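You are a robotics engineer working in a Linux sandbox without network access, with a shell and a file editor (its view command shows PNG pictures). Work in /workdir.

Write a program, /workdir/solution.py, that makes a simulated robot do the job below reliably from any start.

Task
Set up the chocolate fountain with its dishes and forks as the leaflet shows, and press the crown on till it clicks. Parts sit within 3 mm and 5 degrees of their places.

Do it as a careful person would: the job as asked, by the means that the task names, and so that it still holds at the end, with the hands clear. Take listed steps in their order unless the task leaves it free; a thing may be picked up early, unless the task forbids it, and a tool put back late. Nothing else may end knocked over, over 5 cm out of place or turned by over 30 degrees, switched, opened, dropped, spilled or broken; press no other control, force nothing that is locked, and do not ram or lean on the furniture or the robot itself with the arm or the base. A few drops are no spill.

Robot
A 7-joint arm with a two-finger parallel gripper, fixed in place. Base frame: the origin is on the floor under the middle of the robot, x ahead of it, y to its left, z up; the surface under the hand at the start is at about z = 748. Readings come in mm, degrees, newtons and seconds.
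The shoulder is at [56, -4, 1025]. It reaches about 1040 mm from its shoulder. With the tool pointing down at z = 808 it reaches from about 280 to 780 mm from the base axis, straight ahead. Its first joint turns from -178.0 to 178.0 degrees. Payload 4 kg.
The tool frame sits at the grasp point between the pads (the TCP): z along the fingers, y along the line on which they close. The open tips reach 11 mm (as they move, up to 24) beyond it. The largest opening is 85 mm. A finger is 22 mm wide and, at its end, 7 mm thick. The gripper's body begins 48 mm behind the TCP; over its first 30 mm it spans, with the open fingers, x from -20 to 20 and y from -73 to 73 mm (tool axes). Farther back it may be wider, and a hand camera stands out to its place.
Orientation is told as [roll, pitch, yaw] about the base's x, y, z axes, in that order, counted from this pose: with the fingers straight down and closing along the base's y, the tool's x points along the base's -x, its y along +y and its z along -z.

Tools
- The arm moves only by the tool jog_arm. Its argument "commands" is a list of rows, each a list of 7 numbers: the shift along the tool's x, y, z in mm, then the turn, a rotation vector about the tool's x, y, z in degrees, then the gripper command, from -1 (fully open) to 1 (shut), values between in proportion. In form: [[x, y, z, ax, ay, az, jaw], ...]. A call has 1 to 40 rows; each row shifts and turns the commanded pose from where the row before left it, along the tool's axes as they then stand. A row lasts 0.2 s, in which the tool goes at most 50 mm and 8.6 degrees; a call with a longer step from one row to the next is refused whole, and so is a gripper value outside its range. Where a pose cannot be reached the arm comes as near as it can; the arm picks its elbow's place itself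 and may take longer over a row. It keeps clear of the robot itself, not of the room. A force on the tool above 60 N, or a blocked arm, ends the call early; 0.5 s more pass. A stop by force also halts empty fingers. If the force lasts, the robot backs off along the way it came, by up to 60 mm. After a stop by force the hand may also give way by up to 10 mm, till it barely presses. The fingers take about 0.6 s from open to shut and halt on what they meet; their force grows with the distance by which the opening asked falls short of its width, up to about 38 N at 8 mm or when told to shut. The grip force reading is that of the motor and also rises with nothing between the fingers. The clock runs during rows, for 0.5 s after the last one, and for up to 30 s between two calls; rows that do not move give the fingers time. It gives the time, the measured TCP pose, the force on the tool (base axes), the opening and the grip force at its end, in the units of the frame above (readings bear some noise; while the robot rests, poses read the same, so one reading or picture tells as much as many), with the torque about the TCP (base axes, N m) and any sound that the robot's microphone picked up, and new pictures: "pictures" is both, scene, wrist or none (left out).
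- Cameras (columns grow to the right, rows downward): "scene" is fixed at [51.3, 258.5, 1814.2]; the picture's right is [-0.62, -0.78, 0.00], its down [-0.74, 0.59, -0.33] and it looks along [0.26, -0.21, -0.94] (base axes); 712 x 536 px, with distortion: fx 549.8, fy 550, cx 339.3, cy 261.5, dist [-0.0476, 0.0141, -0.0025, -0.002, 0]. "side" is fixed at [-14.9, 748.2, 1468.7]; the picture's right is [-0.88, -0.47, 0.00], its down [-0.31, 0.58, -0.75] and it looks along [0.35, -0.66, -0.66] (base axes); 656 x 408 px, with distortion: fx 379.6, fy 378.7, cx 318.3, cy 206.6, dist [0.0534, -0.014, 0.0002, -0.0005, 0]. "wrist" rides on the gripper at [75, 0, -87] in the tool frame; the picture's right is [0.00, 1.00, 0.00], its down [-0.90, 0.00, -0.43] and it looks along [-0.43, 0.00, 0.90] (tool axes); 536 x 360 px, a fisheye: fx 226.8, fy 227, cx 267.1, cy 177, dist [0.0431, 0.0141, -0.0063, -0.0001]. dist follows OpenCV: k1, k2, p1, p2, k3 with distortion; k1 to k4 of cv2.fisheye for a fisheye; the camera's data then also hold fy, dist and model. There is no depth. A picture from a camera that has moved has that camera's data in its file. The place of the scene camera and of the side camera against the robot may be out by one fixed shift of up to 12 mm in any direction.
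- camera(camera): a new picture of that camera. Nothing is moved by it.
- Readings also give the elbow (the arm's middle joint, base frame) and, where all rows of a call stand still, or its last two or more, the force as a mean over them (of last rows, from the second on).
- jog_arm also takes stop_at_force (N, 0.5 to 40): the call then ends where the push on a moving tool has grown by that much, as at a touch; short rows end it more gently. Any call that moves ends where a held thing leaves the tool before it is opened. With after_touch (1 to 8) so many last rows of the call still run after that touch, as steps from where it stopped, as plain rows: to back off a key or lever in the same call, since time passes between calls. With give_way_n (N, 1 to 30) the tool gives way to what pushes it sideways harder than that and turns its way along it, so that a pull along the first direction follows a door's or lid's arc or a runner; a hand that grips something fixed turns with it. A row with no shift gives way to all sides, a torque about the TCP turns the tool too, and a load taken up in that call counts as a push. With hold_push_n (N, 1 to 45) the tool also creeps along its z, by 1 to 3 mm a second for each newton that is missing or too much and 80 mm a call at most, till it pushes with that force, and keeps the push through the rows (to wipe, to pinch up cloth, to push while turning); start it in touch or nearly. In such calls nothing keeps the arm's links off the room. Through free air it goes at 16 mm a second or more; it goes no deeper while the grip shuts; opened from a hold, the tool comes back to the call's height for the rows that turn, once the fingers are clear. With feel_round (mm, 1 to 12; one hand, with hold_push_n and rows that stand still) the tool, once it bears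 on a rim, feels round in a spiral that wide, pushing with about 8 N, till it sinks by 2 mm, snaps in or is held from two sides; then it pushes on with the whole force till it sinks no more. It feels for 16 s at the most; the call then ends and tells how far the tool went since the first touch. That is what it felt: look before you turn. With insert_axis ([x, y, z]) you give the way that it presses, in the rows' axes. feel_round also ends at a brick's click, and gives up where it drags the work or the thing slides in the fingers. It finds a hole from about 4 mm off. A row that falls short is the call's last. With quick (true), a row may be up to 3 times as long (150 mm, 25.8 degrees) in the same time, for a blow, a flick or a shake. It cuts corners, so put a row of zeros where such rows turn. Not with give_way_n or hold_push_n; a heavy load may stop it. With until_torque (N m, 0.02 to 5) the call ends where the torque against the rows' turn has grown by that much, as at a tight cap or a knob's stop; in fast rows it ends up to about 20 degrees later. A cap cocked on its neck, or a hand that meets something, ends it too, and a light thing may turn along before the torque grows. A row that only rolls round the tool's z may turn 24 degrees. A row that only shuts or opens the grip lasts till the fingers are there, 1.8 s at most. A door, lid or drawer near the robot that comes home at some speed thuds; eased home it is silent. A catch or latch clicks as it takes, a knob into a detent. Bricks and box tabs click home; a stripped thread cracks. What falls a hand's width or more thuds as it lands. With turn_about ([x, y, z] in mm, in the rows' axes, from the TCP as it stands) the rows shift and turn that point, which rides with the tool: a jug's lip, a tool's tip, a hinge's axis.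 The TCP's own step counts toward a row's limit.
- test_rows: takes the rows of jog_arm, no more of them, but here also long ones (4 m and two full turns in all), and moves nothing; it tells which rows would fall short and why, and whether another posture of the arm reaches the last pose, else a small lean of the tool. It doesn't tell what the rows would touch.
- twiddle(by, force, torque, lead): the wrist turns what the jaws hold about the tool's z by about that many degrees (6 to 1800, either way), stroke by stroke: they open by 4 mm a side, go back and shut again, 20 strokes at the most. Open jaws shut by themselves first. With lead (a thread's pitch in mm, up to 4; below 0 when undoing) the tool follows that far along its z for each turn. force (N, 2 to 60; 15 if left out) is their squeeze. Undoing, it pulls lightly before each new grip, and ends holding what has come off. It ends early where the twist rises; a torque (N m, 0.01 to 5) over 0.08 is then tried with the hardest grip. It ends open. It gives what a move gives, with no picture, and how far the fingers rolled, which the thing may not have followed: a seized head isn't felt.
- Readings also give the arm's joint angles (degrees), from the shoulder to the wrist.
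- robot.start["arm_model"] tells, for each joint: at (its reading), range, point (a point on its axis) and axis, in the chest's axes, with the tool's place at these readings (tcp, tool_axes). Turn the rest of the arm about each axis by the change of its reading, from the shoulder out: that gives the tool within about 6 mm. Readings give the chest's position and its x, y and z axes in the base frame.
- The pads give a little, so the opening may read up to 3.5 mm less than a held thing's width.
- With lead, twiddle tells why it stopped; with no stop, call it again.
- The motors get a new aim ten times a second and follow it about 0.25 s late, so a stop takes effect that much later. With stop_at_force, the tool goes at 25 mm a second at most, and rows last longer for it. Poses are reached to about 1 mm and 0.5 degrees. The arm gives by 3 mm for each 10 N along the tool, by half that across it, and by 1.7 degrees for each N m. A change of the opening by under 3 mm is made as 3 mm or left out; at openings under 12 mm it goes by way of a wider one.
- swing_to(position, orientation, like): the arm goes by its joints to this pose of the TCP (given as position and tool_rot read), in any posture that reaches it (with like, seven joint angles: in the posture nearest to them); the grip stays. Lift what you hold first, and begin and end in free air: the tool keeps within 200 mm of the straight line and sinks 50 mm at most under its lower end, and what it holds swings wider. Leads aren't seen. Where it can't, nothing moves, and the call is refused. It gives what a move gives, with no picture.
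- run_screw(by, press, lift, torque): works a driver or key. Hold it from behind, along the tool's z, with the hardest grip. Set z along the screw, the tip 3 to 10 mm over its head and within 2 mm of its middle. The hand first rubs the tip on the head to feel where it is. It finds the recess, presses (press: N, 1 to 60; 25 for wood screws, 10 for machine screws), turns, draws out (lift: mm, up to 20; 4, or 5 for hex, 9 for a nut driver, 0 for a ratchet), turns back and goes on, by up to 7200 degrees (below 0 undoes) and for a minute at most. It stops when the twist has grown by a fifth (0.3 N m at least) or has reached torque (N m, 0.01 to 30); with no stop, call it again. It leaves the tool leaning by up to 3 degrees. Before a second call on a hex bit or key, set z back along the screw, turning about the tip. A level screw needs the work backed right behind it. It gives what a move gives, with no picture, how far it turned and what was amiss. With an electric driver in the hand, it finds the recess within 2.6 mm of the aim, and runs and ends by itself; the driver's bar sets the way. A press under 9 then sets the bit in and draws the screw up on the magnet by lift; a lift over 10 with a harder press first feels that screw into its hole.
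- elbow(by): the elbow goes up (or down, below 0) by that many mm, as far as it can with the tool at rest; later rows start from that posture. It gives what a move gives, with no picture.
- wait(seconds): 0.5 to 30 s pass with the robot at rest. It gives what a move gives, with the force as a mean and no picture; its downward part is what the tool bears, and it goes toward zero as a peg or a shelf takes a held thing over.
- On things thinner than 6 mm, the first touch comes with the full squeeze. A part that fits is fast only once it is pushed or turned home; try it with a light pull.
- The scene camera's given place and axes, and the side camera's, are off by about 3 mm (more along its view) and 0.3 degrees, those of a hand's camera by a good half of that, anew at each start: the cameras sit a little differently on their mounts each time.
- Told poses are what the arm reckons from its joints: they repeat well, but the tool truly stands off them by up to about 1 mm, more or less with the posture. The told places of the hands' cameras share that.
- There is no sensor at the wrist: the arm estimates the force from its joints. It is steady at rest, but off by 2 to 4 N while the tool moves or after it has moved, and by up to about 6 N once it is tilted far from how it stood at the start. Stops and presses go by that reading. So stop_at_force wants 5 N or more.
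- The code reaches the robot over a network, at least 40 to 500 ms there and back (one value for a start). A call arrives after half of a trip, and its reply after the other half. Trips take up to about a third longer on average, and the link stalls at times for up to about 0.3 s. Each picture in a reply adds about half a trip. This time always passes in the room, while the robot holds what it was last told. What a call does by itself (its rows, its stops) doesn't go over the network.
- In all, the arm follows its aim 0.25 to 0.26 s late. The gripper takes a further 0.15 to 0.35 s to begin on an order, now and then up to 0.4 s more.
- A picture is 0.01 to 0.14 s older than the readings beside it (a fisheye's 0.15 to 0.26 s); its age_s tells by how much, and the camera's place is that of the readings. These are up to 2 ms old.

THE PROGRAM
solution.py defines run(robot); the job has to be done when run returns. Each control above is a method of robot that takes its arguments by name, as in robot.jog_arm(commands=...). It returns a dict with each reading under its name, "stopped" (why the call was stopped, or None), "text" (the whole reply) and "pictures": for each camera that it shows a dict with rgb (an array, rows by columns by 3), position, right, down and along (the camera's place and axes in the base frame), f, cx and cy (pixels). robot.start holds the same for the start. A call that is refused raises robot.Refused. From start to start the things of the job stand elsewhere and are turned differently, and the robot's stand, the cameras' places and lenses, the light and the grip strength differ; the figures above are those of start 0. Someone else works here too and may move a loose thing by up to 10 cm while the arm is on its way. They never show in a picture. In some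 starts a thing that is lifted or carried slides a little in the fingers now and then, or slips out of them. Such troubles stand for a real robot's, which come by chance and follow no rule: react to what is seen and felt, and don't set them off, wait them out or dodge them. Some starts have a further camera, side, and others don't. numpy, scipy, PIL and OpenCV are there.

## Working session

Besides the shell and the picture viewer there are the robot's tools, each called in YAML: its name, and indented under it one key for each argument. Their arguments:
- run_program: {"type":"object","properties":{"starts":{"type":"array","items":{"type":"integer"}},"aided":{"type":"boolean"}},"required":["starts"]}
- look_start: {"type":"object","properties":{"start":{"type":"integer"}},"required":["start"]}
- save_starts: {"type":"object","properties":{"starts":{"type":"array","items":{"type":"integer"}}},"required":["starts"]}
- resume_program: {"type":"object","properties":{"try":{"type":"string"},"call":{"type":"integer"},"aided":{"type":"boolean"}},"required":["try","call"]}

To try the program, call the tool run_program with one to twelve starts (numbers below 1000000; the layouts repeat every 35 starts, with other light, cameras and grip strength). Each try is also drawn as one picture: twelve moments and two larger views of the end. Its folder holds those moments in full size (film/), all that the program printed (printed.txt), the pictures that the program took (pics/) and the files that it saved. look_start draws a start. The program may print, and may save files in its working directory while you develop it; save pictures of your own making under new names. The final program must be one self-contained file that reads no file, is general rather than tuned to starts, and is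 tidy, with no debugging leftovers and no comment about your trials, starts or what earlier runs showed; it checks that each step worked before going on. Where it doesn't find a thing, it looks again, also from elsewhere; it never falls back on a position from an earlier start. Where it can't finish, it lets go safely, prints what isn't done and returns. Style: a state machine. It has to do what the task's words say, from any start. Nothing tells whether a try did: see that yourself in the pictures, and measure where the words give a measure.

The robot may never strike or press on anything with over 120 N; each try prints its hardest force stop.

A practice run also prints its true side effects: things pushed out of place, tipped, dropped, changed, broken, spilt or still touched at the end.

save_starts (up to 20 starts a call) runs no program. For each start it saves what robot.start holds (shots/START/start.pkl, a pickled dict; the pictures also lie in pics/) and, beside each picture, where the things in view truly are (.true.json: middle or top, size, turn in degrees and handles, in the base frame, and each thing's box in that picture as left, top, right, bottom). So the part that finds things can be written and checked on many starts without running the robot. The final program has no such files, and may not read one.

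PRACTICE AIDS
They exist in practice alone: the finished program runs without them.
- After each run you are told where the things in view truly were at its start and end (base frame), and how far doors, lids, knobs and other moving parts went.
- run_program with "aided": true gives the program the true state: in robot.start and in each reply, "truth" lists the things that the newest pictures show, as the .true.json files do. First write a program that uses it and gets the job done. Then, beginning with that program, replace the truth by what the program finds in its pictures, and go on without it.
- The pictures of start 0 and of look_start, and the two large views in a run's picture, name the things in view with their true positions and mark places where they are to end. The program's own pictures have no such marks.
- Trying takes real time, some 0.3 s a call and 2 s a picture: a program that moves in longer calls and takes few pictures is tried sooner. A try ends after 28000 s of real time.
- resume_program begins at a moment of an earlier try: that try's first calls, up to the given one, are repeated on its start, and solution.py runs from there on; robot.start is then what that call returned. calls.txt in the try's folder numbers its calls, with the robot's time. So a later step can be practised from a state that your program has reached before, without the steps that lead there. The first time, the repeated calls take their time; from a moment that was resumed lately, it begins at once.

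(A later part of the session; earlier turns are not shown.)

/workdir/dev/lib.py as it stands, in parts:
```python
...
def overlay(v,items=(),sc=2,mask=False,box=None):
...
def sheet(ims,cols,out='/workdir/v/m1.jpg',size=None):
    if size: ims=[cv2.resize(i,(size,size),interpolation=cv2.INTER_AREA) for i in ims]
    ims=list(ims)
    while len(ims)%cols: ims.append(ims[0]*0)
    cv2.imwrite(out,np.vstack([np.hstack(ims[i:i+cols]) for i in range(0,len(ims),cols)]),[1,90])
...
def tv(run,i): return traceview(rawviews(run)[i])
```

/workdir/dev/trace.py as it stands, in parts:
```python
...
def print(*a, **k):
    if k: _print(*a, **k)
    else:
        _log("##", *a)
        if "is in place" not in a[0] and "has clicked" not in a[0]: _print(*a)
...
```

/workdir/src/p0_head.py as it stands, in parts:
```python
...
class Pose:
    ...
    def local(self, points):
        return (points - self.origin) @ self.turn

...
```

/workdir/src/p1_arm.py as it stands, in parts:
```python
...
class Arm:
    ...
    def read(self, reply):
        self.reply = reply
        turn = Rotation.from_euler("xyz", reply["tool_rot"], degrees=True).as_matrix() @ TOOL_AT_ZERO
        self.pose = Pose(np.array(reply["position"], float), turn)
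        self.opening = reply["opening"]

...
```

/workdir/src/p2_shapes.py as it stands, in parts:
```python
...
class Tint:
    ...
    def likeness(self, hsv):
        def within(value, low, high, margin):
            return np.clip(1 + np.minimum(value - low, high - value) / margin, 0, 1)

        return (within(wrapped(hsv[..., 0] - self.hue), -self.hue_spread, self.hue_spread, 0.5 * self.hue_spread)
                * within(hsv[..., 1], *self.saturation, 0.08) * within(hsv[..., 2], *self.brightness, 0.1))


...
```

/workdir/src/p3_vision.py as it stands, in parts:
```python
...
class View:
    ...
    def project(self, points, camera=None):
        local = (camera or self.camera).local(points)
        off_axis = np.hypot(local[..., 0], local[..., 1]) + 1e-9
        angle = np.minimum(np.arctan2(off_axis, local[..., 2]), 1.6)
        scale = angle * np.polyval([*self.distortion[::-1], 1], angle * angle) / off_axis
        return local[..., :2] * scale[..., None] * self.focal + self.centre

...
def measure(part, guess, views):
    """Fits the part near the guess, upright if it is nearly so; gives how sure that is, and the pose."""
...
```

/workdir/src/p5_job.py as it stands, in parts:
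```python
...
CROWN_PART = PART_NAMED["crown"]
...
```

run_program:
  starts: [68,165,166,167,168,169,170,172,208,209]
  aided: true

```text
start 68: the program ran to its end; ended at 1295 s after 654 calls; force stops 0; side effects: none; picture: runs/018_start68/film.png
truly, at the start (base frame, mm): chocolate fountain base middle [264.0, 530.0, 786.0], turned -45.0 degrees; fountain basin middle [59.0, 834.0, 775.0], turned -45.0 degrees; spiral auger middle [541.0, 382.0, 825.0], turned -44.0 degrees; fountain tower middle [477.0, 444.0, 828.0], turned -44.0 degrees; large fountain tier middle [46.0, 638.0, 776.0], turned -45.0 degrees; middle fountain tier middle [-65.0, 735.0, 775.0], turned -45.0 degrees; small fountain tier middle [176.0, 743.0, 773.0], turned -45.0 degrees; strawberry dish middle [428.0, 219.0, 780.0], turned -44.0 degrees; marshmallow dish middle [295.0, 298.0, 780.0], turned -116.0 degrees; banana dish middle [450.0, 104.0, 775.0], turned 164.0 degrees; fudge dish middle [355.0, 196.0, 775.0], turned -134.0 degrees; blue dipping fork middle [545.0, 244.0, 814.0], turned -44.0 degrees; green dipping fork middle [451.0, 337.0, 814.0], turned -44.0 degrees; orange dipping fork middle [404.0, 383.0, 814.0], turned -44.0 degrees; purple dipping fork middle [498.0, 291.0, 814.0], turned -44.0 degrees; fountain crown middle [605.0, 319.0, 772.0], turned -44.0 degrees
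truly, at the end (base frame, mm): chocolate fountain base middle [264.0, 530.0, 786.0], turned -45.0 degrees; fountain basin middle [292.0, 558.0, 819.0], turned -69.0 degrees; spiral auger middle [292.0, 558.0, 873.0], turned -15.0 degrees; fountain tower middle [292.0, 557.0, 876.0], turned -37.0 degrees; large fountain tier middle [291.0, 556.0, 854.0], turned -68.0 degrees; middle fountain tier middle [292.0, 558.0, 886.0], turned -76.0 degrees; small fountain tier middle [292.0, 557.0, 917.0], turned -60.0 degrees; strawberry dish middle [135.0, 538.0, 776.0], turned 31.0 degrees; marshmallow dish middle [181.0, 492.0, 776.0], turned -71.0 degrees; banana dish middle [226.0, 447.0, 776.0], turned -121.0 degrees; fudge dish middle [272.0, 401.0, 776.0], turned -121.0 degrees; blue dipping fork middle [179.0, 598.0, 816.0], turned 0.0 degrees; green dipping fork middle [232.0, 651.0, 816.0], turned -6.0 degrees; orange dipping fork middle [384.0, 498.0, 816.0], turned -29.0 degrees; purple dipping fork middle [332.0, 446.0, 816.0], turned -15.0 degrees; fountain crown middle [605.0, 319.0, 772.0], turned -44.0 degrees
Not done: the crown is not in place; the crown has not clicked.

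start 165: the program ran to its end; ended at 814 s after 515 calls; force stops 0; side effects: none; picture: runs/018_start165/film.png
truly, at the start (base frame, mm): chocolate fountain base middle [300.0, 495.0, 786.0], turned -45.0 degrees; fountain basin middle [85.0, 802.0, 775.0], turned -46.0 degrees; spiral auger middle [583.0, 354.0, 825.0], turned -45.0 degrees; fountain tower middle [519.0, 417.0, 828.0], turned -45.0 degrees; large fountain tier middle [70.0, 606.0, 776.0], turned -46.0 degrees; middle fountain tier middle [-83.0, 685.0, 775.0], turned -152.0 degrees; small fountain tier middle [201.0, 709.0, 773.0], turned -46.0 degrees; strawberry dish middle [468.0, 193.0, 780.0], turned -45.0 degrees; marshmallow dish middle [343.0, 284.0, 780.0], turned -59.0 degrees; banana dish middle [432.0, 127.0, 774.0], turned 15.0 degrees; fudge dish middle [514.0, 97.0, 780.0], turned 1.0 degrees; blue dipping fork middle [585.0, 217.0, 814.0], turned -45.0 degrees; green dipping fork middle [492.0, 310.0, 814.0], turned -45.0 degrees; orange dipping fork middle [445.0, 357.0, 814.0], turned -45.0 degrees; purple dipping fork middle [539.0, 263.0, 814.0], turned -45.0 degrees; fountain crown middle [646.0, 290.0, 772.0], turned -45.0 degrees
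truly, at the end (base frame, mm): chocolate fountain base middle [300.0, 495.0, 786.0], turned -45.0 degrees; fountain basin middle [328.0, 522.0, 819.0], turned -76.0 degrees; spiral auger middle [328.0, 523.0, 873.0], turned -21.0 degrees; fountain tower middle [328.0, 522.0, 876.0], turned -60.0 degrees; large fountain tier middle [328.0, 521.0, 854.0], turned -76.0 degrees; middle fountain tier middle [328.0, 522.0, 886.0], turned 166.0 degrees; small fountain tier middle [327.0, 522.0, 917.0], turned -61.0 degrees; strawberry dish middle [171.0, 502.0, 776.0], turned 38.0 degrees; marshmallow dish middle [217.0, 457.0, 776.0], turned -112.0 degrees; banana dish middle [262.0, 412.0, 776.0], turned 86.0 degrees; fudge dish middle [307.0, 366.0, 776.0], turned 38.0 degrees; blue dipping fork middle [215.0, 563.0, 816.0], turned 7.0 degrees; green dipping fork middle [267.0, 615.0, 816.0], turned -6.0 degrees; orange dipping fork middle [420.0, 463.0, 816.0], turned -38.0 degrees; purple dipping fork middle [367.0, 410.0, 816.0], turned -23.0 degrees; fountain crown middle [328.0, 522.0, 948.0], turned -13.0 degrees
The fountain is set up.

start 166: the program ran to its end; ended at 1066 s after 573 calls; force stops 0; side effects: none; picture: runs/018_start166/film.png
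truly, at the start (base frame, mm): chocolate fountain base middle [370.0, 354.0, 786.0], turned -45.0 degrees; fountain basin middle [165.0, 658.0, 775.0], turned -45.0 degrees; spiral auger middle [653.0, 212.0, 825.0], turned -45.0 degrees; fountain tower middle [590.0, 276.0, 828.0], turned -45.0 degrees; large fountain tier middle [153.0, 461.0, 776.0], turned -45.0 degrees; middle fountain tier middle [-35.0, 560.0, 770.0], turned 4.0 degrees; small fountain tier middle [283.0, 566.0, 773.0], turned -45.0 degrees; strawberry dish middle [539.0, 51.0, 780.0], turned -45.0 degrees; marshmallow dish middle [445.0, 144.0, 780.0], turned -45.0 degrees; banana dish middle [585.0, 4.0, 780.0], turned -45.0 degrees; fudge dish middle [492.0, 98.0, 780.0], turned -45.0 degrees; blue dipping fork middle [656.0, 75.0, 814.0], turned -45.0 degrees; green dipping fork middle [563.0, 169.0, 814.0], turned -45.0 degrees; orange dipping fork middle [516.0, 215.0, 814.0], turned -45.0 degrees; purple dipping fork middle [609.0, 122.0, 814.0], turned -45.0 degrees; fountain crown middle [717.0, 149.0, 772.0], turned -45.0 degrees
truly, at the end (base frame, mm): chocolate fountain base middle [370.0, 354.0, 786.0], turned -45.0 degrees; fountain basin middle [397.0, 382.0, 819.0], turned -75.0 degrees; spiral auger middle [398.0, 382.0, 873.0], turned -21.0 degrees; fountain tower middle [397.0, 382.0, 876.0], turned -23.0 degrees; large fountain tier middle [397.0, 381.0, 854.0], turned -61.0 degrees; middle fountain tier middle [398.0, 382.0, 886.0], turned -56.0 degrees; small fountain tier middle [398.0, 382.0, 917.0], turned -65.0 degrees; strawberry dish middle [242.0, 362.0, 776.0], turned 50.0 degrees; marshmallow dish middle [287.0, 316.0, 776.0], turned -75.0 degrees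; banana dish middle [333.0, 270.0, 776.0], turned 68.0 degrees; fudge dish middle [378.0, 226.0, 776.0], turned 0.0 degrees; blue dipping fork middle [286.0, 422.0, 816.0], turned 7.0 degrees; green dipping fork middle [338.0, 474.0, 816.0], turned 0.0 degrees; orange dipping fork middle [554.0, 370.0, 768.0], turned -60.0 degrees; purple dipping fork middle [438.0, 269.0, 816.0], turned -22.0 degrees; fountain crown middle [397.0, 382.0, 948.0], turned -23.0 degrees
The orange fork is not seated.
The orange fork cannot be gripped where it lies.
The orange fork cannot be gripped where it lies.
The orange fork cannot be gripped where it lies.
The orange fork cannot be gripped where it lies.
The orange fork cannot be gripped where it lies.
The orange fork cannot be gripped where it lies.
Not done: the orange fork is not in place.

start 167: the program ran to its end; ended at 887 s after 505 calls; force stops 0; side effects: none; picture: runs/018_start167/film.png
truly, at the start (base frame, mm): chocolate fountain base middle [335.0, 530.0, 786.0], turned -45.0 degrees; fountain basin middle [127.0, 821.0, 775.0], turned -43.0 degrees; spiral auger middle [618.0, 389.0, 825.0], turned -45.0 degrees; fountain tower middle [554.0, 453.0, 828.0], turned -45.0 degrees; large fountain tier middle [122.0, 624.0, 776.0], turned -43.0 degrees; middle fountain tier middle [-73.0, 732.0, 770.0], turned -102.0 degrees; small fountain tier middle [248.0, 733.0, 773.0], turned -43.0 degrees; strawberry dish middle [503.0, 228.0, 780.0], turned -45.0 degrees; marshmallow dish middle [373.0, 313.0, 780.0], turned 128.0 degrees; banana dish middle [550.0, 181.0, 780.0], turned -45.0 degrees; fudge dish middle [561.0, 95.0, 768.0], turned -25.0 degrees; blue dipping fork middle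 [621.0, 252.0, 814.0], turned -45.0 degrees; green dipping fork middle [527.0, 345.0, 814.0], turned -45.0 degrees; orange dipping fork middle [481.0, 392.0, 814.0], turned -45.0 degrees; purple dipping fork middle [574.0, 299.0, 814.0], turned -45.0 degrees; fountain crown middle [682.0, 326.0, 772.0], turned -45.0 degrees
truly, at the end (base frame, mm): chocolate fountain base middle [335.0, 530.0, 786.0], turned -45.0 degrees; fountain basin middle [364.0, 559.0, 819.0], turned -65.0 degrees; spiral auger middle [363.0, 558.0, 873.0], turned -22.0 degrees; fountain tower middle [363.0, 559.0, 876.0], turned -38.0 degrees; large fountain tier middle [363.0, 559.0, 854.0], turned -65.0 degrees; middle fountain tier middle [363.0, 559.0, 886.0], turned -149.0 degrees; small fountain tier middle [363.0, 559.0, 917.0], turned -58.0 degrees; strawberry dish middle [206.0, 538.0, 776.0], turned 30.0 degrees; marshmallow dish middle [251.0, 492.0, 776.0], turned 67.0 degrees; banana dish middle [298.0, 447.0, 776.0], turned 68.0 degrees; fudge dish middle [342.0, 402.0, 776.0], turned -3.0 degrees; blue dipping fork middle [250.0, 598.0, 816.0], turned 8.0 degrees; green dipping fork middle [302.0, 651.0, 816.0], turned -15.0 degrees; orange dipping fork middle [455.0, 498.0, 816.0], turned -38.0 degrees; purple dipping fork middle [403.0, 446.0, 816.0], turned -24.0 degrees; fountain crown middle [363.0, 559.0, 948.0], turned -7.0 degrees
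The fountain is set up.

start 168: the program ran to its end; ended at 838 s after 530 calls; force stops 0; side effects: none; picture: runs/018_start168/film.png
truly, at the start (base frame, mm): chocolate fountain base middle [335.0, 389.0, 786.0], turned -45.0 degrees; fountain basin middle [122.0, 683.0, 775.0], turned -42.0 degrees; spiral auger middle [618.0, 248.0, 825.0], turned -45.0 degrees; fountain tower middle [554.0, 311.0, 828.0], turned -45.0 degrees; large fountain tier middle [120.0, 486.0, 776.0], turned -42.0 degrees; middle fountain tier middle [3.0, 578.0, 775.0], turned -42.0 degrees; small fountain tier middle [244.0, 598.0, 773.0], turned -42.0 degrees; strawberry dish middle [448.0, 40.0, 774.0], turned 130.0 degrees; marshmallow dish middle [385.0, 164.0, 780.0], turned -59.0 degrees; banana dish middle [550.0, 40.0, 780.0], turned -45.0 degrees; fudge dish middle [457.0, 133.0, 780.0], turned -45.0 degrees; blue dipping fork middle [621.0, 111.0, 814.0], turned -45.0 degrees; green dipping fork middle [527.0, 204.0, 814.0], turned -45.0 degrees; orange dipping fork middle [481.0, 251.0, 814.0], turned -45.0 degrees; purple dipping fork middle [574.0, 157.0, 814.0], turned -45.0 degrees; fountain crown middle [682.0, 184.0, 772.0], turned -45.0 degrees
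truly, at the end (base frame, mm): chocolate fountain base middle [335.0, 389.0, 786.0], turned -45.0 degrees; fountain basin middle [363.0, 417.0, 819.0], turned -72.0 degrees; spiral auger middle [363.0, 417.0, 873.0], turned -12.0 degrees; fountain tower middle [363.0, 417.0, 876.0], turned -58.0 degrees; large fountain tier middle [362.0, 417.0, 854.0], turned -79.0 degrees; middle fountain tier middle [363.0, 418.0, 886.0], turned -90.0 degrees; small fountain tier middle [363.0, 418.0, 917.0], turned -63.0 degrees; strawberry dish middle [206.0, 397.0, 776.0], turned -159.0 degrees; marshmallow dish middle [251.0, 351.0, 776.0], turned -97.0 degrees; banana dish middle [298.0, 306.0, 776.0], turned 52.0 degrees; fudge dish middle [342.0, 261.0, 776.0], turned -15.0 degrees; blue dipping fork middle [250.0, 457.0, 816.0], turned 12.0 degrees; green dipping fork middle [303.0, 509.0, 816.0], turned 0.0 degrees; orange dipping fork middle [455.0, 357.0, 816.0], turned -32.0 degrees; purple dipping fork middle [403.0, 304.0, 816.0], turned -15.0 degrees; fountain crown middle [363.0, 417.0, 948.0], turned -15.0 degrees
The fountain is set up.

start 169: the program ran to its end; ended at 848 s after 508 calls; force stops 0; side effects: none; picture: runs/018_start169/film.png
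truly, at the start (base frame, mm): chocolate fountain base middle [264.0, 530.0, 786.0], turned -45.0 degrees; fountain basin middle [59.0, 834.0, 775.0], turned -45.0 degrees; spiral auger middle [547.0, 389.0, 825.0], turned -45.0 degrees; fountain tower middle [483.0, 453.0, 828.0], turned -45.0 degrees; large fountain tier middle [46.0, 638.0, 776.0], turned -45.0 degrees; middle fountain tier middle [-104.0, 704.0, 775.0], turned -8.0 degrees; small fountain tier middle [176.0, 743.0, 773.0], turned -45.0 degrees; strawberry dish middle [396.0, 167.0, 775.0], turned 51.0 degrees; marshmallow dish middle [310.0, 259.0, 775.0], turned -152.0 degrees; banana dish middle [479.0, 181.0, 780.0], turned -45.0 degrees; fudge dish middle [470.0, 96.0, 768.0], turned -122.0 degrees; blue dipping fork middle [550.0, 252.0, 814.0], turned -45.0 degrees; green dipping fork middle [457.0, 345.0, 814.0], turned -45.0 degrees; orange dipping fork middle [410.0, 392.0, 814.0], turned -45.0 degrees; purple dipping fork middle [503.0, 299.0, 814.0], turned -45.0 degrees; fountain crown middle [611.0, 326.0, 772.0], turned -45.0 degrees
truly, at the end (base frame, mm): chocolate fountain base middle [264.0, 530.0, 786.0], turned -45.0 degrees; fountain basin middle [293.0, 560.0, 819.0], turned -69.0 degrees; spiral auger middle [292.0, 559.0, 873.0], turned -13.0 degrees; fountain tower middle [293.0, 561.0, 876.0], turned -23.0 degrees; large fountain tier middle [292.0, 560.0, 854.0], turned -68.0 degrees; middle fountain tier middle [292.0, 561.0, 886.0], turned -42.0 degrees; small fountain tier middle [293.0, 560.0, 917.0], turned -60.0 degrees; strawberry dish middle [135.0, 538.0, 776.0], turned 108.0 degrees; marshmallow dish middle [180.0, 492.0, 776.0], turned -63.0 degrees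; banana dish middle [226.0, 447.0, 776.0], turned 37.0 degrees; fudge dish middle [271.0, 402.0, 776.0], turned -77.0 degrees; blue dipping fork middle [179.0, 598.0, 816.0], turned 6.0 degrees; green dipping fork middle [232.0, 651.0, 816.0], turned -7.0 degrees; orange dipping fork middle [384.0, 498.0, 816.0], turned -30.0 degrees; purple dipping fork middle [332.0, 446.0, 816.0], turned -22.0 degrees; fountain crown middle [293.0, 561.0, 948.0], turned 1.0 degrees
The fountain is set up.

start 170: the program ran to its end; ended at 885 s after 546 calls; force stops 0; side effects: none; picture: runs/018_start170/film.png
truly, at the start (base frame, mm): chocolate fountain base middle [229.0, 424.0, 786.0], turned -45.0 degrees; fountain basin middle [21.0, 717.0, 775.0], turned -45.0 degrees; spiral auger middle [512.0, 283.0, 825.0], turned -45.0 degrees; fountain tower middle [448.0, 347.0, 828.0], turned -45.0 degrees; large fountain tier middle [8.0, 521.0, 776.0], turned -45.0 degrees; middle fountain tier middle [-103.0, 618.0, 775.0], turned -45.0 degrees; small fountain tier middle [138.0, 625.0, 773.0], turned -45.0 degrees; strawberry dish middle [387.0, 82.0, 780.0], turned 36.0 degrees; marshmallow dish middle [304.0, 215.0, 780.0], turned -45.0 degrees; banana dish middle [415.0, 5.0, 774.0], turned -124.0 degrees; fudge dish middle [351.0, 168.0, 780.0], turned -45.0 degrees; blue dipping fork middle [515.0, 146.0, 814.0], turned -45.0 degrees; green dipping fork middle [421.0, 239.0, 814.0], turned -45.0 degrees; orange dipping fork middle [375.0, 286.0, 814.0], turned -45.0 degrees; purple dipping fork middle [468.0, 193.0, 814.0], turned -45.0 degrees; fountain crown middle [575.0, 219.0, 772.0], turned -45.0 degrees
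truly, at the end (base frame, mm): chocolate fountain base middle [229.0, 424.0, 786.0], turned -45.0 degrees; fountain basin middle [257.0, 452.0, 819.0], turned -68.0 degrees; spiral auger middle [257.0, 452.0, 873.0], turned -7.0 degrees; fountain tower middle [257.0, 452.0, 876.0], turned -60.0 degrees; large fountain tier middle [257.0, 453.0, 854.0], turned -75.0 degrees; middle fountain tier middle [257.0, 453.0, 886.0], turned -81.0 degrees; small fountain tier middle [256.0, 452.0, 917.0], turned -60.0 degrees; strawberry dish middle [100.0, 431.0, 776.0], turned 125.0 degrees; marshmallow dish middle [145.0, 386.0, 776.0], turned 30.0 degrees; banana dish middle [190.0, 342.0, 776.0], turned -47.0 degrees; fudge dish middle [236.0, 296.0, 776.0], turned -16.0 degrees; blue dipping fork middle [144.0, 492.0, 816.0], turned 24.0 degrees; green dipping fork middle [197.0, 544.0, 816.0], turned 0.0 degrees; orange dipping fork middle [349.0, 392.0, 816.0], turned -37.0 degrees; purple dipping fork middle [297.0, 340.0, 816.0], turned -15.0 degrees; fountain crown middle [257.0, 452.0, 948.0], turned 0.0 degrees
The fingers missed the fudge dish.
The fountain is set up.

start 172: the program ran to its end; ended at 917 s after 503 calls; force stops 0; side effects: none; picture: runs/018_start172/film.png
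truly, at the start (base frame, mm): chocolate fountain base middle [300.0, 424.0, 786.0], turned -45.0 degrees; fountain basin middle [73.0, 735.0, 775.0], turned -43.0 degrees; spiral auger middle [583.0, 283.0, 825.0], turned -45.0 degrees; fountain tower middle [519.0, 347.0, 828.0], turned -45.0 degrees; large fountain tier middle [66.0, 539.0, 776.0], turned -43.0 degrees; middle fountain tier middle [-48.0, 633.0, 775.0], turned -43.0 degrees; small fountain tier middle [193.0, 647.0, 773.0], turned -43.0 degrees; strawberry dish middle [409.0, 137.0, 780.0], turned -100.0 degrees; marshmallow dish middle [375.0, 215.0, 780.0], turned -45.0 degrees; banana dish middle [469.0, 29.0, 775.0], turned -52.0 degrees; fudge dish middle [530.0, -5.0, 768.0], turned -37.0 degrees; blue dipping fork middle [585.0, 146.0, 814.0], turned -45.0 degrees; green dipping fork middle [492.0, 239.0, 814.0], turned -45.0 degrees; orange dipping fork middle [445.0, 286.0, 814.0], turned -45.0 degrees; purple dipping fork middle [539.0, 193.0, 814.0], turned -45.0 degrees; fountain crown middle [646.0, 219.0, 772.0], turned -45.0 degrees
truly, at the end (base frame, mm): chocolate fountain base middle [300.0, 424.0, 786.0], turned -45.0 degrees; fountain basin middle [328.0, 452.0, 819.0], turned -83.0 degrees; spiral auger middle [328.0, 453.0, 873.0], turned -15.0 degrees; fountain tower middle [328.0, 453.0, 876.0], turned -4.0 degrees; large fountain tier middle [329.0, 453.0, 854.0], turned -75.0 degrees; middle fountain tier middle [328.0, 453.0, 886.0], turned -83.0 degrees; small fountain tier middle [328.0, 453.0, 917.0], turned -58.0 degrees; strawberry dish middle [171.0, 432.0, 776.0], turned -25.0 degrees; marshmallow dish middle [216.0, 386.0, 776.0], turned -90.0 degrees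; banana dish middle [261.0, 341.0, 776.0], turned 18.0 degrees; fudge dish middle [307.0, 295.0, 776.0], turned 61.0 degrees; blue dipping fork middle [215.0, 492.0, 816.0], turned 14.0 degrees; green dipping fork middle [267.0, 545.0, 816.0], turned -8.0 degrees; orange dipping fork middle [420.0, 392.0, 816.0], turned -35.0 degrees; purple dipping fork middle [368.0, 340.0, 816.0], turned -23.0 degrees; fountain crown middle [328.0, 453.0, 948.0], turned -8.0 degrees
The fountain is set up.

start 208: the program ran to its end; ended at 961 s after 525 calls; force stops 0; side effects: none; picture: runs/018_start208/film.png
truly, at the start (base frame, mm): chocolate fountain base middle [264.0, 530.0, 786.0], turned -45.0 degrees; fountain basin middle [59.0, 834.0, 775.0], turned -45.0 degrees; spiral auger middle [541.0, 382.0, 825.0], turned -44.0 degrees; fountain tower middle [477.0, 444.0, 828.0], turned -44.0 degrees; large fountain tier middle [46.0, 638.0, 776.0], turned -45.0 degrees; middle fountain tier middle [-65.0, 735.0, 775.0], turned -45.0 degrees; small fountain tier middle [176.0, 743.0, 773.0], turned -45.0 degrees; strawberry dish middle [428.0, 219.0, 780.0], turned -44.0 degrees; marshmallow dish middle [295.0, 298.0, 780.0], turned -116.0 degrees; banana dish middle [450.0, 104.0, 775.0], turned 164.0 degrees; fudge dish middle [355.0, 196.0, 775.0], turned -134.0 degrees; blue dipping fork middle [545.0, 244.0, 814.0], turned -44.0 degrees; green dipping fork middle [451.0, 337.0, 814.0], turned -44.0 degrees; orange dipping fork middle [404.0, 383.0, 814.0], turned -44.0 degrees; purple dipping fork middle [498.0, 291.0, 814.0], turned -44.0 degrees; fountain crown middle [605.0, 319.0, 772.0], turned -44.0 degrees
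truly, at the end (base frame, mm): chocolate fountain base middle [264.0, 530.0, 786.0], turned -45.0 degrees; fountain basin middle [293.0, 559.0, 819.0], turned -68.0 degrees; spiral auger middle [293.0, 559.0, 873.0], turned -13.0 degrees; fountain tower middle [293.0, 559.0, 876.0], turned -23.0 degrees; large fountain tier middle [293.0, 559.0, 854.0], turned -68.0 degrees; middle fountain tier middle [293.0, 559.0, 886.0], turned -76.0 degrees; small fountain tier middle [292.0, 560.0, 917.0], turned -61.0 degrees; strawberry dish middle [135.0, 538.0, 776.0], turned 30.0 degrees; marshmallow dish middle [181.0, 493.0, 776.0], turned -71.0 degrees; banana dish middle [226.0, 447.0, 776.0], turned -121.0 degrees; fudge dish middle [271.0, 402.0, 776.0], turned -121.0 degrees; blue dipping fork middle [179.0, 598.0, 816.0], turned 6.0 degrees; green dipping fork middle [232.0, 651.0, 816.0], turned -7.0 degrees; orange dipping fork middle [385.0, 498.0, 816.0], turned -30.0 degrees; purple dipping fork middle [332.0, 446.0, 816.0], turned -16.0 degrees; fountain crown middle [293.0, 559.0, 948.0], turned 1.0 degrees
The fountain is set up.

start 209: the program ran to its end; ended at 963 s after 534 calls; force stops 0; side effects: none; picture: runs/018_start209/film.png
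truly, at the start (base frame, mm): chocolate fountain base middle [370.0, 424.0, 786.0], turned -45.0 degrees; fountain basin middle [165.0, 728.0, 775.0], turned -45.0 degrees; spiral auger middle [653.0, 283.0, 825.0], turned -45.0 degrees; fountain tower middle [590.0, 347.0, 828.0], turned -45.0 degrees; large fountain tier middle [153.0, 532.0, 776.0], turned -45.0 degrees; middle fountain tier middle [15.0, 591.0, 775.0], turned -105.0 degrees; small fountain tier middle [283.0, 637.0, 773.0], turned -45.0 degrees; strawberry dish middle [539.0, 122.0, 780.0], turned -45.0 degrees; marshmallow dish middle [390.0, 201.0, 780.0], turned 47.0 degrees; banana dish middle [612.0, 17.0, 768.0], turned -84.0 degrees; fudge dish middle [492.0, 168.0, 780.0], turned -45.0 degrees; blue dipping fork middle [656.0, 146.0, 814.0], turned -45.0 degrees; green dipping fork middle [563.0, 239.0, 814.0], turned -45.0 degrees; orange dipping fork middle [516.0, 286.0, 814.0], turned -45.0 degrees; purple dipping fork middle [609.0, 193.0, 814.0], turned -45.0 degrees; fountain crown middle [717.0, 219.0, 772.0], turned -45.0 degrees
truly, at the end (base frame, mm): chocolate fountain base middle [370.0, 424.0, 786.0], turned -45.0 degrees; fountain basin middle [398.0, 452.0, 819.0], turned -75.0 degrees; spiral auger middle [398.0, 452.0, 873.0], turned -15.0 degrees; fountain tower middle [398.0, 452.0, 876.0], turned -30.0 degrees; large fountain tier middle [398.0, 451.0, 854.0], turned -67.0 degrees; middle fountain tier middle [398.0, 452.0, 886.0], turned -152.0 degrees; small fountain tier middle [397.0, 452.0, 917.0], turned -57.0 degrees; strawberry dish middle [241.0, 432.0, 776.0], turned 45.0 degrees; marshmallow dish middle [287.0, 386.0, 776.0], turned 10.0 degrees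; banana dish middle [332.0, 342.0, 776.0], turned -10.0 degrees; fudge dish middle [377.0, 295.0, 776.0], turned 8.0 degrees; blue dipping fork middle [286.0, 492.0, 816.0], turned 7.0 degrees; green dipping fork middle [338.0, 545.0, 816.0], turned -9.0 degrees; orange dipping fork middle [491.0, 392.0, 816.0], turned -30.0 degrees; purple dipping fork middle [438.0, 340.0, 816.0], turned -23.0 degrees; fountain crown middle [398.0, 452.0, 948.0], turned -14.0 degrees
The fountain is set up.
```

```bash
cd /workdir; grep -n "crown" runs/018_start68/trace.txt | cut -c1-200 | head -50; echo; grep -n -B32 -A14 "orange fork is not seated" runs/018_start166/trace.txt | cut -c1-220
```

```text
36:  search crown 0.44 [  51. -390.   12.] tilt 0.0 ERR [-1.1 -0.5 -0. ] truetilt 0
212:NEXT_PART crown -> FIND_PART t=452 call 213 cpu 86 J3 -1.3
220:  search crown 0.38 [  50.2 -390.4   11.6] tilt 0.0 ERR [-1.2 -1.2 -0.4] truetilt 0
221:  search crown 0.25 [  71.8 -389.1   27.8] tilt 89.4 ERR [21.6 23.5  3.9] truetilt 0
222:FIND_PART crown -> FIND_PART t=472 call 226 cpu 89 J3 14.5
230:  search crown 0.29 [  50.3 -390.2   10.8] tilt 0.0 ERR [-1.3 -0.9 -1.2] truetilt 0
231:  search crown 0.24 [  46.  -391.2   35.4] tilt 171.1 ERR [-5.3 -3.9 -0.4] truetilt 0
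239:  search crown 0.28 [-126.5  -31.8   -5.9] tilt 0.0 ERR [-380.   126.5  -17.9] truetilt 0
240:  search crown 0.28 [-147.8 -328.2   31.3] tilt 176.7 ERR [-185.2  -98.3   -4.7] truetilt 0
241:FIND_PART crown -> FIND_PART t=517 call 252 cpu 102 J3 9.9
248:  search crown 0.14 [-209.6 -336.8    5. ] tilt 26.8 ERR [-225.9 -151.6   -8.3] truetilt 0
249:  search crown 0.35 [-178.3 -187.2   30.5] tilt 97.1 ERR [-318.3  -18.9    5. ] truetilt 0
259:  search crown 0.27 [-125.8  -32.1   -5.4] tilt 0.0 ERR [-379.3  126.8  -17.4] truetilt 0
260:  search crown 0.29 [-182.9 -193.5   27.9] tilt 94.0 ERR [-316.9  -30.2    3. ] truetilt 0
261:FIND_PART crown -> FIND_PART t=571 call 279 cpu 115 J3 15.0
268:  search crown 0.27 [-127.2  -96.6   -4.2] tilt 0.0 ERR [-334.6   80.4  -16.2] truetilt 0
269:  search crown 0.29 [-168.7 -183.5   30.2] tilt 88.8 ERR [-308.2  -20.8    6.4] truetilt 0
277:  search crown 0.27 [-126.   -31.8   -5.7] tilt 0.0 ERR [-379.7  126.8  -17.7] truetilt 0
278:  search crown 0.28 [-183.6 -175.5   28.8] tilt 88.7 ERR [-316.5  -27.1    5.1] truetilt 0
279:FIND_PART crown -> FIND_PART t=623 call 304 cpu 127 J3 4.0
286:  search crown 0.28 [-133.   -91.     4.9] tilt 29.0 ERR [-336.8   80.4   -8.6] truetilt 0
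287:  search crown 0.30 [-168.9 -184.1   28.9] tilt 87.5 ERR [-308.1  -21.2    5.5] truetilt 0
296:  search crown 0.28 [  50.8 -389.9   11.5] tilt 0.0 ERR [-1.1 -0.4 -0.5] truetilt 0
297:  search crown 0.26 [-124.5  -30.5   35.5] tilt 176.9 ERR [-379.5  128.2   -0.5] truetilt 0
298:FIND_PART crown -> FIND_PART t=675 call 330 cpu 140 J3 16.6
306:  search crown 0.23 [  50.3 -390.4   11.2] tilt 0.0 ERR [-1.2 -1.1 -0.8] truetilt 0
307:  search crown 0.24 [  72.  -388.    27.3] tilt 90.3 ERR [20.8 24.6  3.2] truetilt 0
315:  search crown 0.26 [-126.   -31.9   -5.9] tilt 0.0 ERR [-379.6  126.9  -17.9] truetilt 0
316:  search crown 0.27 [-202.3 -192.8   28. ] tilt 85.7 ERR [-316.5  -29.1    4.9] truetilt 0
317:FIND_PART crown -> FIND_PART t=730 call 356 cpu 155 J3 9.9
325:  search crown 0.27 [-125.7   96.3   -5.6] tilt 0.0 ERR [-470.3  217.4  -17.6] truetilt 0
326:  search crown 0.27 [-123.3   96.    34.2] tilt 170.4 ERR [-469.5  217.3   -1.6] truetilt 0
327:FIND_PART crown -> FIND_PART t=767 call 370 cpu 166 J3 15.3
337:  search crown 0.27 [-130.9  -38.     4.5] tilt 29.2 ERR [-378.4  124.9   -9.1] truetilt 0
338:  search crown 0.28 [  46.9 -390.1   33.6] tilt 172.1 ERR [-2.1 -2.8 -2.3] truetilt 0
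339:FIND_PART crown -> FIND_PART t=806 call 387 cpu 176 J3 19.1
340:FIND_PART crown -> LEAVE_PART t=806 call 387 cpu 176 J3 19.1
341:LEAVE_PART crown -> NEXT_PART t=806 call 387 cpu 176 J3 19.1
599:## Not done: the crown is not in place; the crown has not clicked.

425-  view 117 call 445
426-  measure 0.72 [73. 69. 75.] [ -35.2 -200.9   15.8] tilt 0.0 ERR [-0.4  0.2  0.8] truetilt 0
427-  jog 447 {'stop_at_force': 8} [ -36.6 -200.1  110.8] tilt 174.9 F [-2.5, -0.4, 0.9] w 28.5  
428-  grip 12.8 42.1
429-  view 118 call 449
430-TAKE orange fork -> CARRY t=870 call 450 cpu 103 J3 9.1
431-  view 119 call 453
432-  held 0.61 foot change [ 0.2  0.  -0.2] swing 0.0 ERR [-0.3  0.2 -0.2] truetilt 0
433-  tray True 0.63 [398.7 382.8 747.9] 45.1 ERR [ 0.5  0.4 -0.1]
434-CARRY orange fork -> INSERT t=874 call 453 cpu 103 J3 4.1
435-  jog 454 {'stop_at_force': 8} [  20.7 -108.   173.9] tilt 175.1 F [-1.7, 0.4, 1.8] w 12.8  
436-  view 120 call 455
437-  held 0.75 foot change [6.6 0.3 3.1] swing 5.8 ERR [1.1 1.4 2.8] truetilt 0
438-  tray True 0.63 [398.4 382.7 748.1] 45.1 ERR [0.2 0.4 0.1]
439-  jog 458 {'stop_at_force': 8} [  23.7 -108.2  165.8] tilt 179.0 F [-0.2, -0.8, -0.9] w 12.8 stopped in row 4: the force on the tool changed by as much a 
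440-  jog 462 {'stop_at_force': 8} [  24.5 -109.2  165.6] tilt 179.1 F [-0.5, 1.1, -1.5] w 12.8 stopped in row 3: the force on the tool changed by as much a 
441-  jog 468 {'stop_at_force': 8} [  21.2 -107.8  125.4] tilt 179.0 F [-1.3, -1.2, 2.0] w 12.8 stopped in row 11: the force on the tool changed by as much  
442-  jog 474 {'stop_at_force': 8} [  23.9 -108.7  124.9] tilt 179.3 F [-5.8, -3.7, 2.1] w 12.8 stopped in row 3: the force on the tool changed by as much a 
443-  jog 479 {'stop_at_force': 8} [  20.7 -107.   119.7] tilt 179.0 F [-0.8, -1.0, 0.1] w 12.8 stopped in row 4: the force on the tool changed by as much a 
444-  jog 483 {'stop_at_force': 8} [  21.1 -107.7  120. ] tilt 178.9 F [-2.2, -0.3, 0.0] w 12.8 stopped in row 3: the force on the tool changed by as much a 
445-  jog 489 {'stop_at_force': 8} [  18.8 -106.5  114.1] tilt 179.2 F [-3.2, -2.4, 2.5] w 12.8 stopped in row 4: the force on the tool changed by as much a 
446-INSERT orange fork -> CHECK t=927 call 491 cpu 103 J3 4.4
447-  view 121 call 494
448-  view 122 call 496
449-  tray True 0.56 [398.5 382.1 748.1] 45.1 ERR [ 0.3 -0.2  0.1]
450-  measure 0.04 [4. 4.] [  19.  -107.9   15.3] tilt 0.0 ERR [-65.7 -50.6  46.3] truetilt 90
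451-  seated orange fork 0.00 None
452-  view 123 call 498
453-  view 124 call 501
454-  tray True 0.58 [398.3 382.3 747.8] 45.1 ERR [ 0.  -0.1 -0.2]
455-  measure 0.03 [4. 4. 3. 3.] [  19.2 -108.2   15.2] tilt 0.0 ERR [-65.5 -50.5  46.2] truetilt 90
456-  seated orange fork 0.00 None
457:## The orange fork is not seated.
458-CHECK orange fork -> FIND_PART t=945 call 501 cpu 104 J3 14.5
459-  view 125 call 503
460-  view 126 call 505
461-  measure 0.04 [4. 4.] [  20.  -106.9   17.3] tilt 0.0 ERR [-65.9 -49.   48.3] truetilt 90
462-  view 127 call 507
463-  view 128 call 509
464-  view 129 call 511
465-  search orange fork 0.09 [ 125.  -210.2   -1.1] tilt 0.0 ERR [ 81.4 -47.6  29.9] truetilt 90
466-  search orange fork 0.70 [  2.7 -90.2  18.4] tilt 87.3 ERR [-45.6 -24.5   0.8] truetilt 90
467-FIND_PART orange fork -> FIND_PART t=957 call 511 cpu 107 J3 0.0
468-  view 130 call 513
469-  view 131 call 515
470-  measure 0.71 [70. 74.] [  2.  -91.2  21. ] tilt 88.4 ERR [-45.6 -25.3   2.4] truetilt 90
471-FIND_PART orange fork -> TAKE t=966 call 515 cpu 107 J3 -4.1
```

```bash
cd /workdir && grep -n -B16 -A22 "missed the fudge" runs/018_start170/trace.txt | cut -c1-220; cat dev/sum.py; cat dev/moves.py
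```

```text
245-  jog 257 {'stop_at_force': 6} [  0.1   0.7 224.6] tilt 179.6 F [0.1, -0.1, 1.7] w 0.0 stopped in row 6: the force on the tool changed by as much a 
246-  jog 258 {'hold_push_n': 20} [  0.7   0.8 223.4] tilt 179.6 F [-0.7, -3.4, 20.3] w 0.0  {'heard': 'snap'}
247-  SHORT [ -0.8  -0.3 261.2] tilt 179.8 goal [  0.1   0.  272.8] tilt 180.0 [56.0, 28.0, -16.7, 77.8, 7.8, 75.4, -6.7] chest axes: [[1.0, 0.0, 0.0], [0.0, 1.0, 0.0], [0.0, 0.0, 1.0]]
248-## The crown has clicked.
249-PRESS_CROWN crown -> NEXT_PART t=458 call 260 cpu 91 J3 -16.8
250-NEXT_PART fudge dish -> FIND_PART t=458 call 260 cpu 91 J3 -16.8
251-  view 67 call 264
252-  view 68 call 266
253-  measure 0.63 [62. 64.] [-135.  -266.9   13. ] tilt 0.0 ERR [-0.8  0.6  1.3] truetilt 0
254-FIND_PART fudge dish -> TAKE t=467 call 266 cpu 91 J3 -5.4
255-  plan Plan(lean=5, spin=np.float64(-7.5), opening=64, spot=None) [-7.5  5.   0. ]
256-  view 69 call 269
257-  measure 0.66 [62. 65. 70.] [-135.  -266.9   13. ] tilt 0.0 ERR [-0.8  0.6  1.3] truetilt 0
258-  search strawberry dish 0.77 [-172.5 -355.3   10.4] tilt 2.2 ERR [-0.5 -1.7 -1.3] truetilt 0
259-  jog 274 {'stop_at_force': 8} [-135.4 -266.    50.2] tilt 175.1 F [1.0, 0.5, -0.1] w 64.4  
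260-  grip 0.0 32.3
261:## The fingers missed the fudge dish.
262-TAKE fudge dish -> FIND_PART t=484 call 277 cpu 92 J3 9.2
263-  view 70 call 280
264-  view 71 call 282
265-  measure 0.01 [1. 1.] [-136.  -269.    13.6] tilt 0.0 ERR [-61.1 -14.6   1.9] truetilt 0
266-  view 72 call 284
267-  view 73 call 286
268-  view 74 call 288
269-  search fudge dish 0.44 [ -82.8 -301.4   11.2] tilt 0.0 ERR [-0.5  0.1 -0.5] truetilt 0
270-  search fudge dish 0.34 [ -83.6 -303.2   46.7] tilt 172.0 ERR [-0.2 -4.5 -5.4] truetilt 0
271-FIND_PART fudge dish -> FIND_PART t=496 call 288 cpu 95 J3 -11.5
272-  view 75 call 290
273-  view 76 call 292
274-  measure 0.69 [70. 67.] [ -83.2 -301.6   12.8] tilt 0.0 ERR [-0.6 -0.2  1.1] truetilt 0
275-FIND_PART fudge dish -> TAKE t=503 call 292 cpu 95 J3 -14.0
276-  plan Plan(lean=10, spin=np.float64(30.0), opening=64, spot=None) [30. 10.  0.]
277-  view 77 call 295
278-  measure 0.69 [70. 66. 70.] [ -83.2 -301.6   12.6] tilt 0.0 ERR [-0.6 -0.3  0.9] truetilt 0
279-  jog 299 {'stop_at_force': 8} [ -85.4 -301.3   52. ] tilt 169.9 F [0.6, 0.0, 0.2] w 64.4  
280-  grip 47.2 39.7
281-  view 78 call 301
282-TAKE fudge dish -> CARRY t=516 call 302 cpu 97 J3 -10.2
283-  elbow 304 [39.8, 15.6, -22.7, 129.2, 13.4, 26.8, -12.4] -> [39.8, 15.6, -22.7, 129.2, 13.4, 26.8, -12.4] dt 0.9 moved [ 0.2 -0.1 -0.1]
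import sys,re,glob
for d in sys.argv[1:]:
    print('==',d); L=open(d+'/trace.txt').read().split('\n'); buf=[]; view=''
    normal={('FIND_TRAY','SURVEY'),('SURVEY','NEXT_PART'),('NEXT_PART','FIND_PART'),('FIND_PART','TAKE'),('TAKE','CARRY'),('CARRY','INSERT'),('INSERT','CHECK'),('CHECK','NEXT_PART'),('NEXT_PART','PRESS_CROWN'),('PRESS_CROWN','NEXT_PART'),('NEXT_PART','FINAL_CHECK'),('FINAL_CHECK','FINISH'),('FINISH','DONE')}
    for l in L:
        m=re.match(r'([A-Z_]+) (.*) -> ([A-Z_]+) ',l)
        if l.startswith('  view'): view=l.split()[1]; continue
        if not m: buf.append((view,l)); continue
        odd=[]
        for v,b in buf:
            s=re.match(r'  (measure|held|search [a-z ]+|seated [a-z ]+|tray \w+) (0\.\d+)',b)
            e=re.search(r'ERR \[(.*?)\]',b); e=[float(x) for x in e[1].split()] if e else [0,0,0]
            sw=re.search(r'change \[(.*?)\] swing ([\d.]+)',b)
            if m[1] in ('CHECK','FINAL_CHECK') and b.startswith('  measure'): continue
            if s and (float(s[2])<(0.45 if 'held' in b else 0.36 if 'se' in b[:4] else 0.42) or (max(map(abs,e[:2]))>2.2 or abs(e[2])>2.8) and 'search' not in b or max(map(abs,e))>5): odd.append((v,b))
            elif sw and (float(sw[2])>3 or max(abs(float(x)) for x in sw[1].split())>2.5): odd.append((v,b))
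            elif 'SHORT' in b and m[1]!='PRESS_CROWN' or 'swing' in b and 'False' in b or ('##' in b and 'in place' not in b and 'has clicked' not in b and 'set up' not in b): odd.append((v,b))
            elif 'heard' in b and 'hold_push' not in b or 'array' in b or ('jog' in b and ' {} ' in b): odd.append((v,b))
        n=sum('TOUCH' in b or 'stopped' in b for _,b in buf)
        if m[1]=='INSERT' and n!=1: odd.append(('',f'  touches {n}'))
        if m[1]=='TAKE' and n: odd+= [(v,b) for v,b in buf if 'stopped' in b]
        if odd or (m[1],m[3]) not in normal:
            for v,b in odd: print(f' v{v}',re.sub(r"\{'stop_at_force': (\d+)\}",r'sf\1',b).strip()[:170])
            print(l[:90])
        buf=[]
exec(open('dev/lib.py').read())
for d in sys.argv[1:]:
    V=pickle.load(open(d+'/views.pkl','rb')); last={}
    fr=[Pose(*v['tray']) for v in V if v['tray']]
    if not fr: continue
    fr=fr[0]
    for i,v in enumerate(V):
        for t in v['truth'] or []:
            n=t['name']; c=np.array(t['centre'])
            if n in last:
                j,c0,t0=last[n]
                handled=any(V[k]['hold'] and all(w in n for w in V[k]['part'].split()) for k in range(j,i+1))
                if np.linalg.norm(c-c0)>4 and not handled: print(d[5:],n,f'v{j}->v{i}',fr.local(c0).round(),'->',fr.local(c).round(),'tilt',t0,t['tilt'],'| working on',v['part'],'hand',fr.local(V[i-1]['position']).round(),fr.local(v['position']).round(),'hold' if v['hold'] else '')
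            last[n]=(i,c,t['tilt'])
```

```bash
cd /workdir && sed -n 212,232p runs/018_start68/trace.txt | cut -c1-200; cat > /tmp/a.py <<'E'
exec(open('dev/lib.py').read())
import re
L=open('runs/018_start68/trace.txt').read().split('\n')[212:231]
ids=[int(l.split()[1]) for l in L if l.startswith('  view')]
print(ids)
ims=[]
for i in ids[:8]:
    v=tv('018_start68',i); c=np.array([605,319,772.]); p=Pose(c-[0,0,12])
    print(i,v.tray.local(v.camera.origin).round(),np.linalg.norm(c-v.camera.origin).round(), likeness(CROWN_PART,p,[v]), measure(CROWN_PART,p,[v])[0])
    ims.append(overlay(v,[],4,box=(v.project(c),40)))
sheet(ims,4)
E
python /tmp/a.py
```

```text
NEXT_PART crown -> FIND_PART t=452 call 213 cpu 86 J3 -1.3
  view 61 call 216
  view 62 call 219
  measure 0.34 [34. 34.] [  51.3 -390.6   11.2] tilt 0.0 ERR [-0.2 -0.5 -0.8] truetilt 0
  elbow 221 [42.7, 33.5, 22.5, 85.6, -7.5, 49.7, -20.8] -> [42.7, 33.6, 22.5, 85.5, -7.5, 49.8, -20.8] dt 1.2 moved [-0.1 -0.3 -0.5]
  view 63 call 222
  view 64 call 224
  view 65 call 226
  search crown 0.38 [  50.2 -390.4   11.6] tilt 0.0 ERR [-1.2 -1.2 -0.4] truetilt 0
  search crown 0.25 [  71.8 -389.1   27.8] tilt 89.4 ERR [21.6 23.5  3.9] truetilt 0
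FIND_PART crown -> FIND_PART t=472 call 226 cpu 89 J3 14.5
  view 66 call 228
  view 67 call 231
  measure 0.34 [34. 34.] [  51.  -390.7   11.2] tilt 0.0 ERR [-0.5 -0.8 -0.8] truetilt 0
  elbow 233 [44.3, 33.8, 25.3, 85.9, -9.8, 49.7, -19.0] -> [36.4, 32.7, 12.4, 85.4, 0.1, 49.3, -26.8] dt 1.6 moved [0.1 0.5 0.9]
  view 68 call 234
  view 69 call 236
  view 70 call 238
  search crown 0.29 [  50.3 -390.2   10.8] tilt 0.0 ERR [-1.3 -0.9 -1.2] truetilt 0
  search crown 0.24 [  46.  -391.2   35.4] tilt 171.1 ERR [-5.3 -3.9 -0.4] truetilt 0
  view 71 call 240
[61, 62, 63, 64, 65, 66, 67, 68, 69, 70]
61 [ 115. -349.  176.] 170.0 0.3488745262081131 0.34262750890451366
62 [  43. -471.  176.] 173.0 0.27256352618906043 0.3540842074611866
63 [  17. -463.  288.] 276.0 0.30709682638929187 0.5214635304036974
64 [ 146. -419.  280.] 274.0 0.3626657183450142 0.42716541755710175
65 [  96. -329.  289.] 275.0 0.3542014818581591 0.5518584087869147
66 [ 114. -349.  176.] 169.0 0.32071842221747904 0.35013459951046616
67 [  43. -471.  176.] 173.0 0.23798116755770463 0.36017662283477825
68 [  16. -464.  289.] 277.0 0.25456128177754883 0.45673441737925846
```

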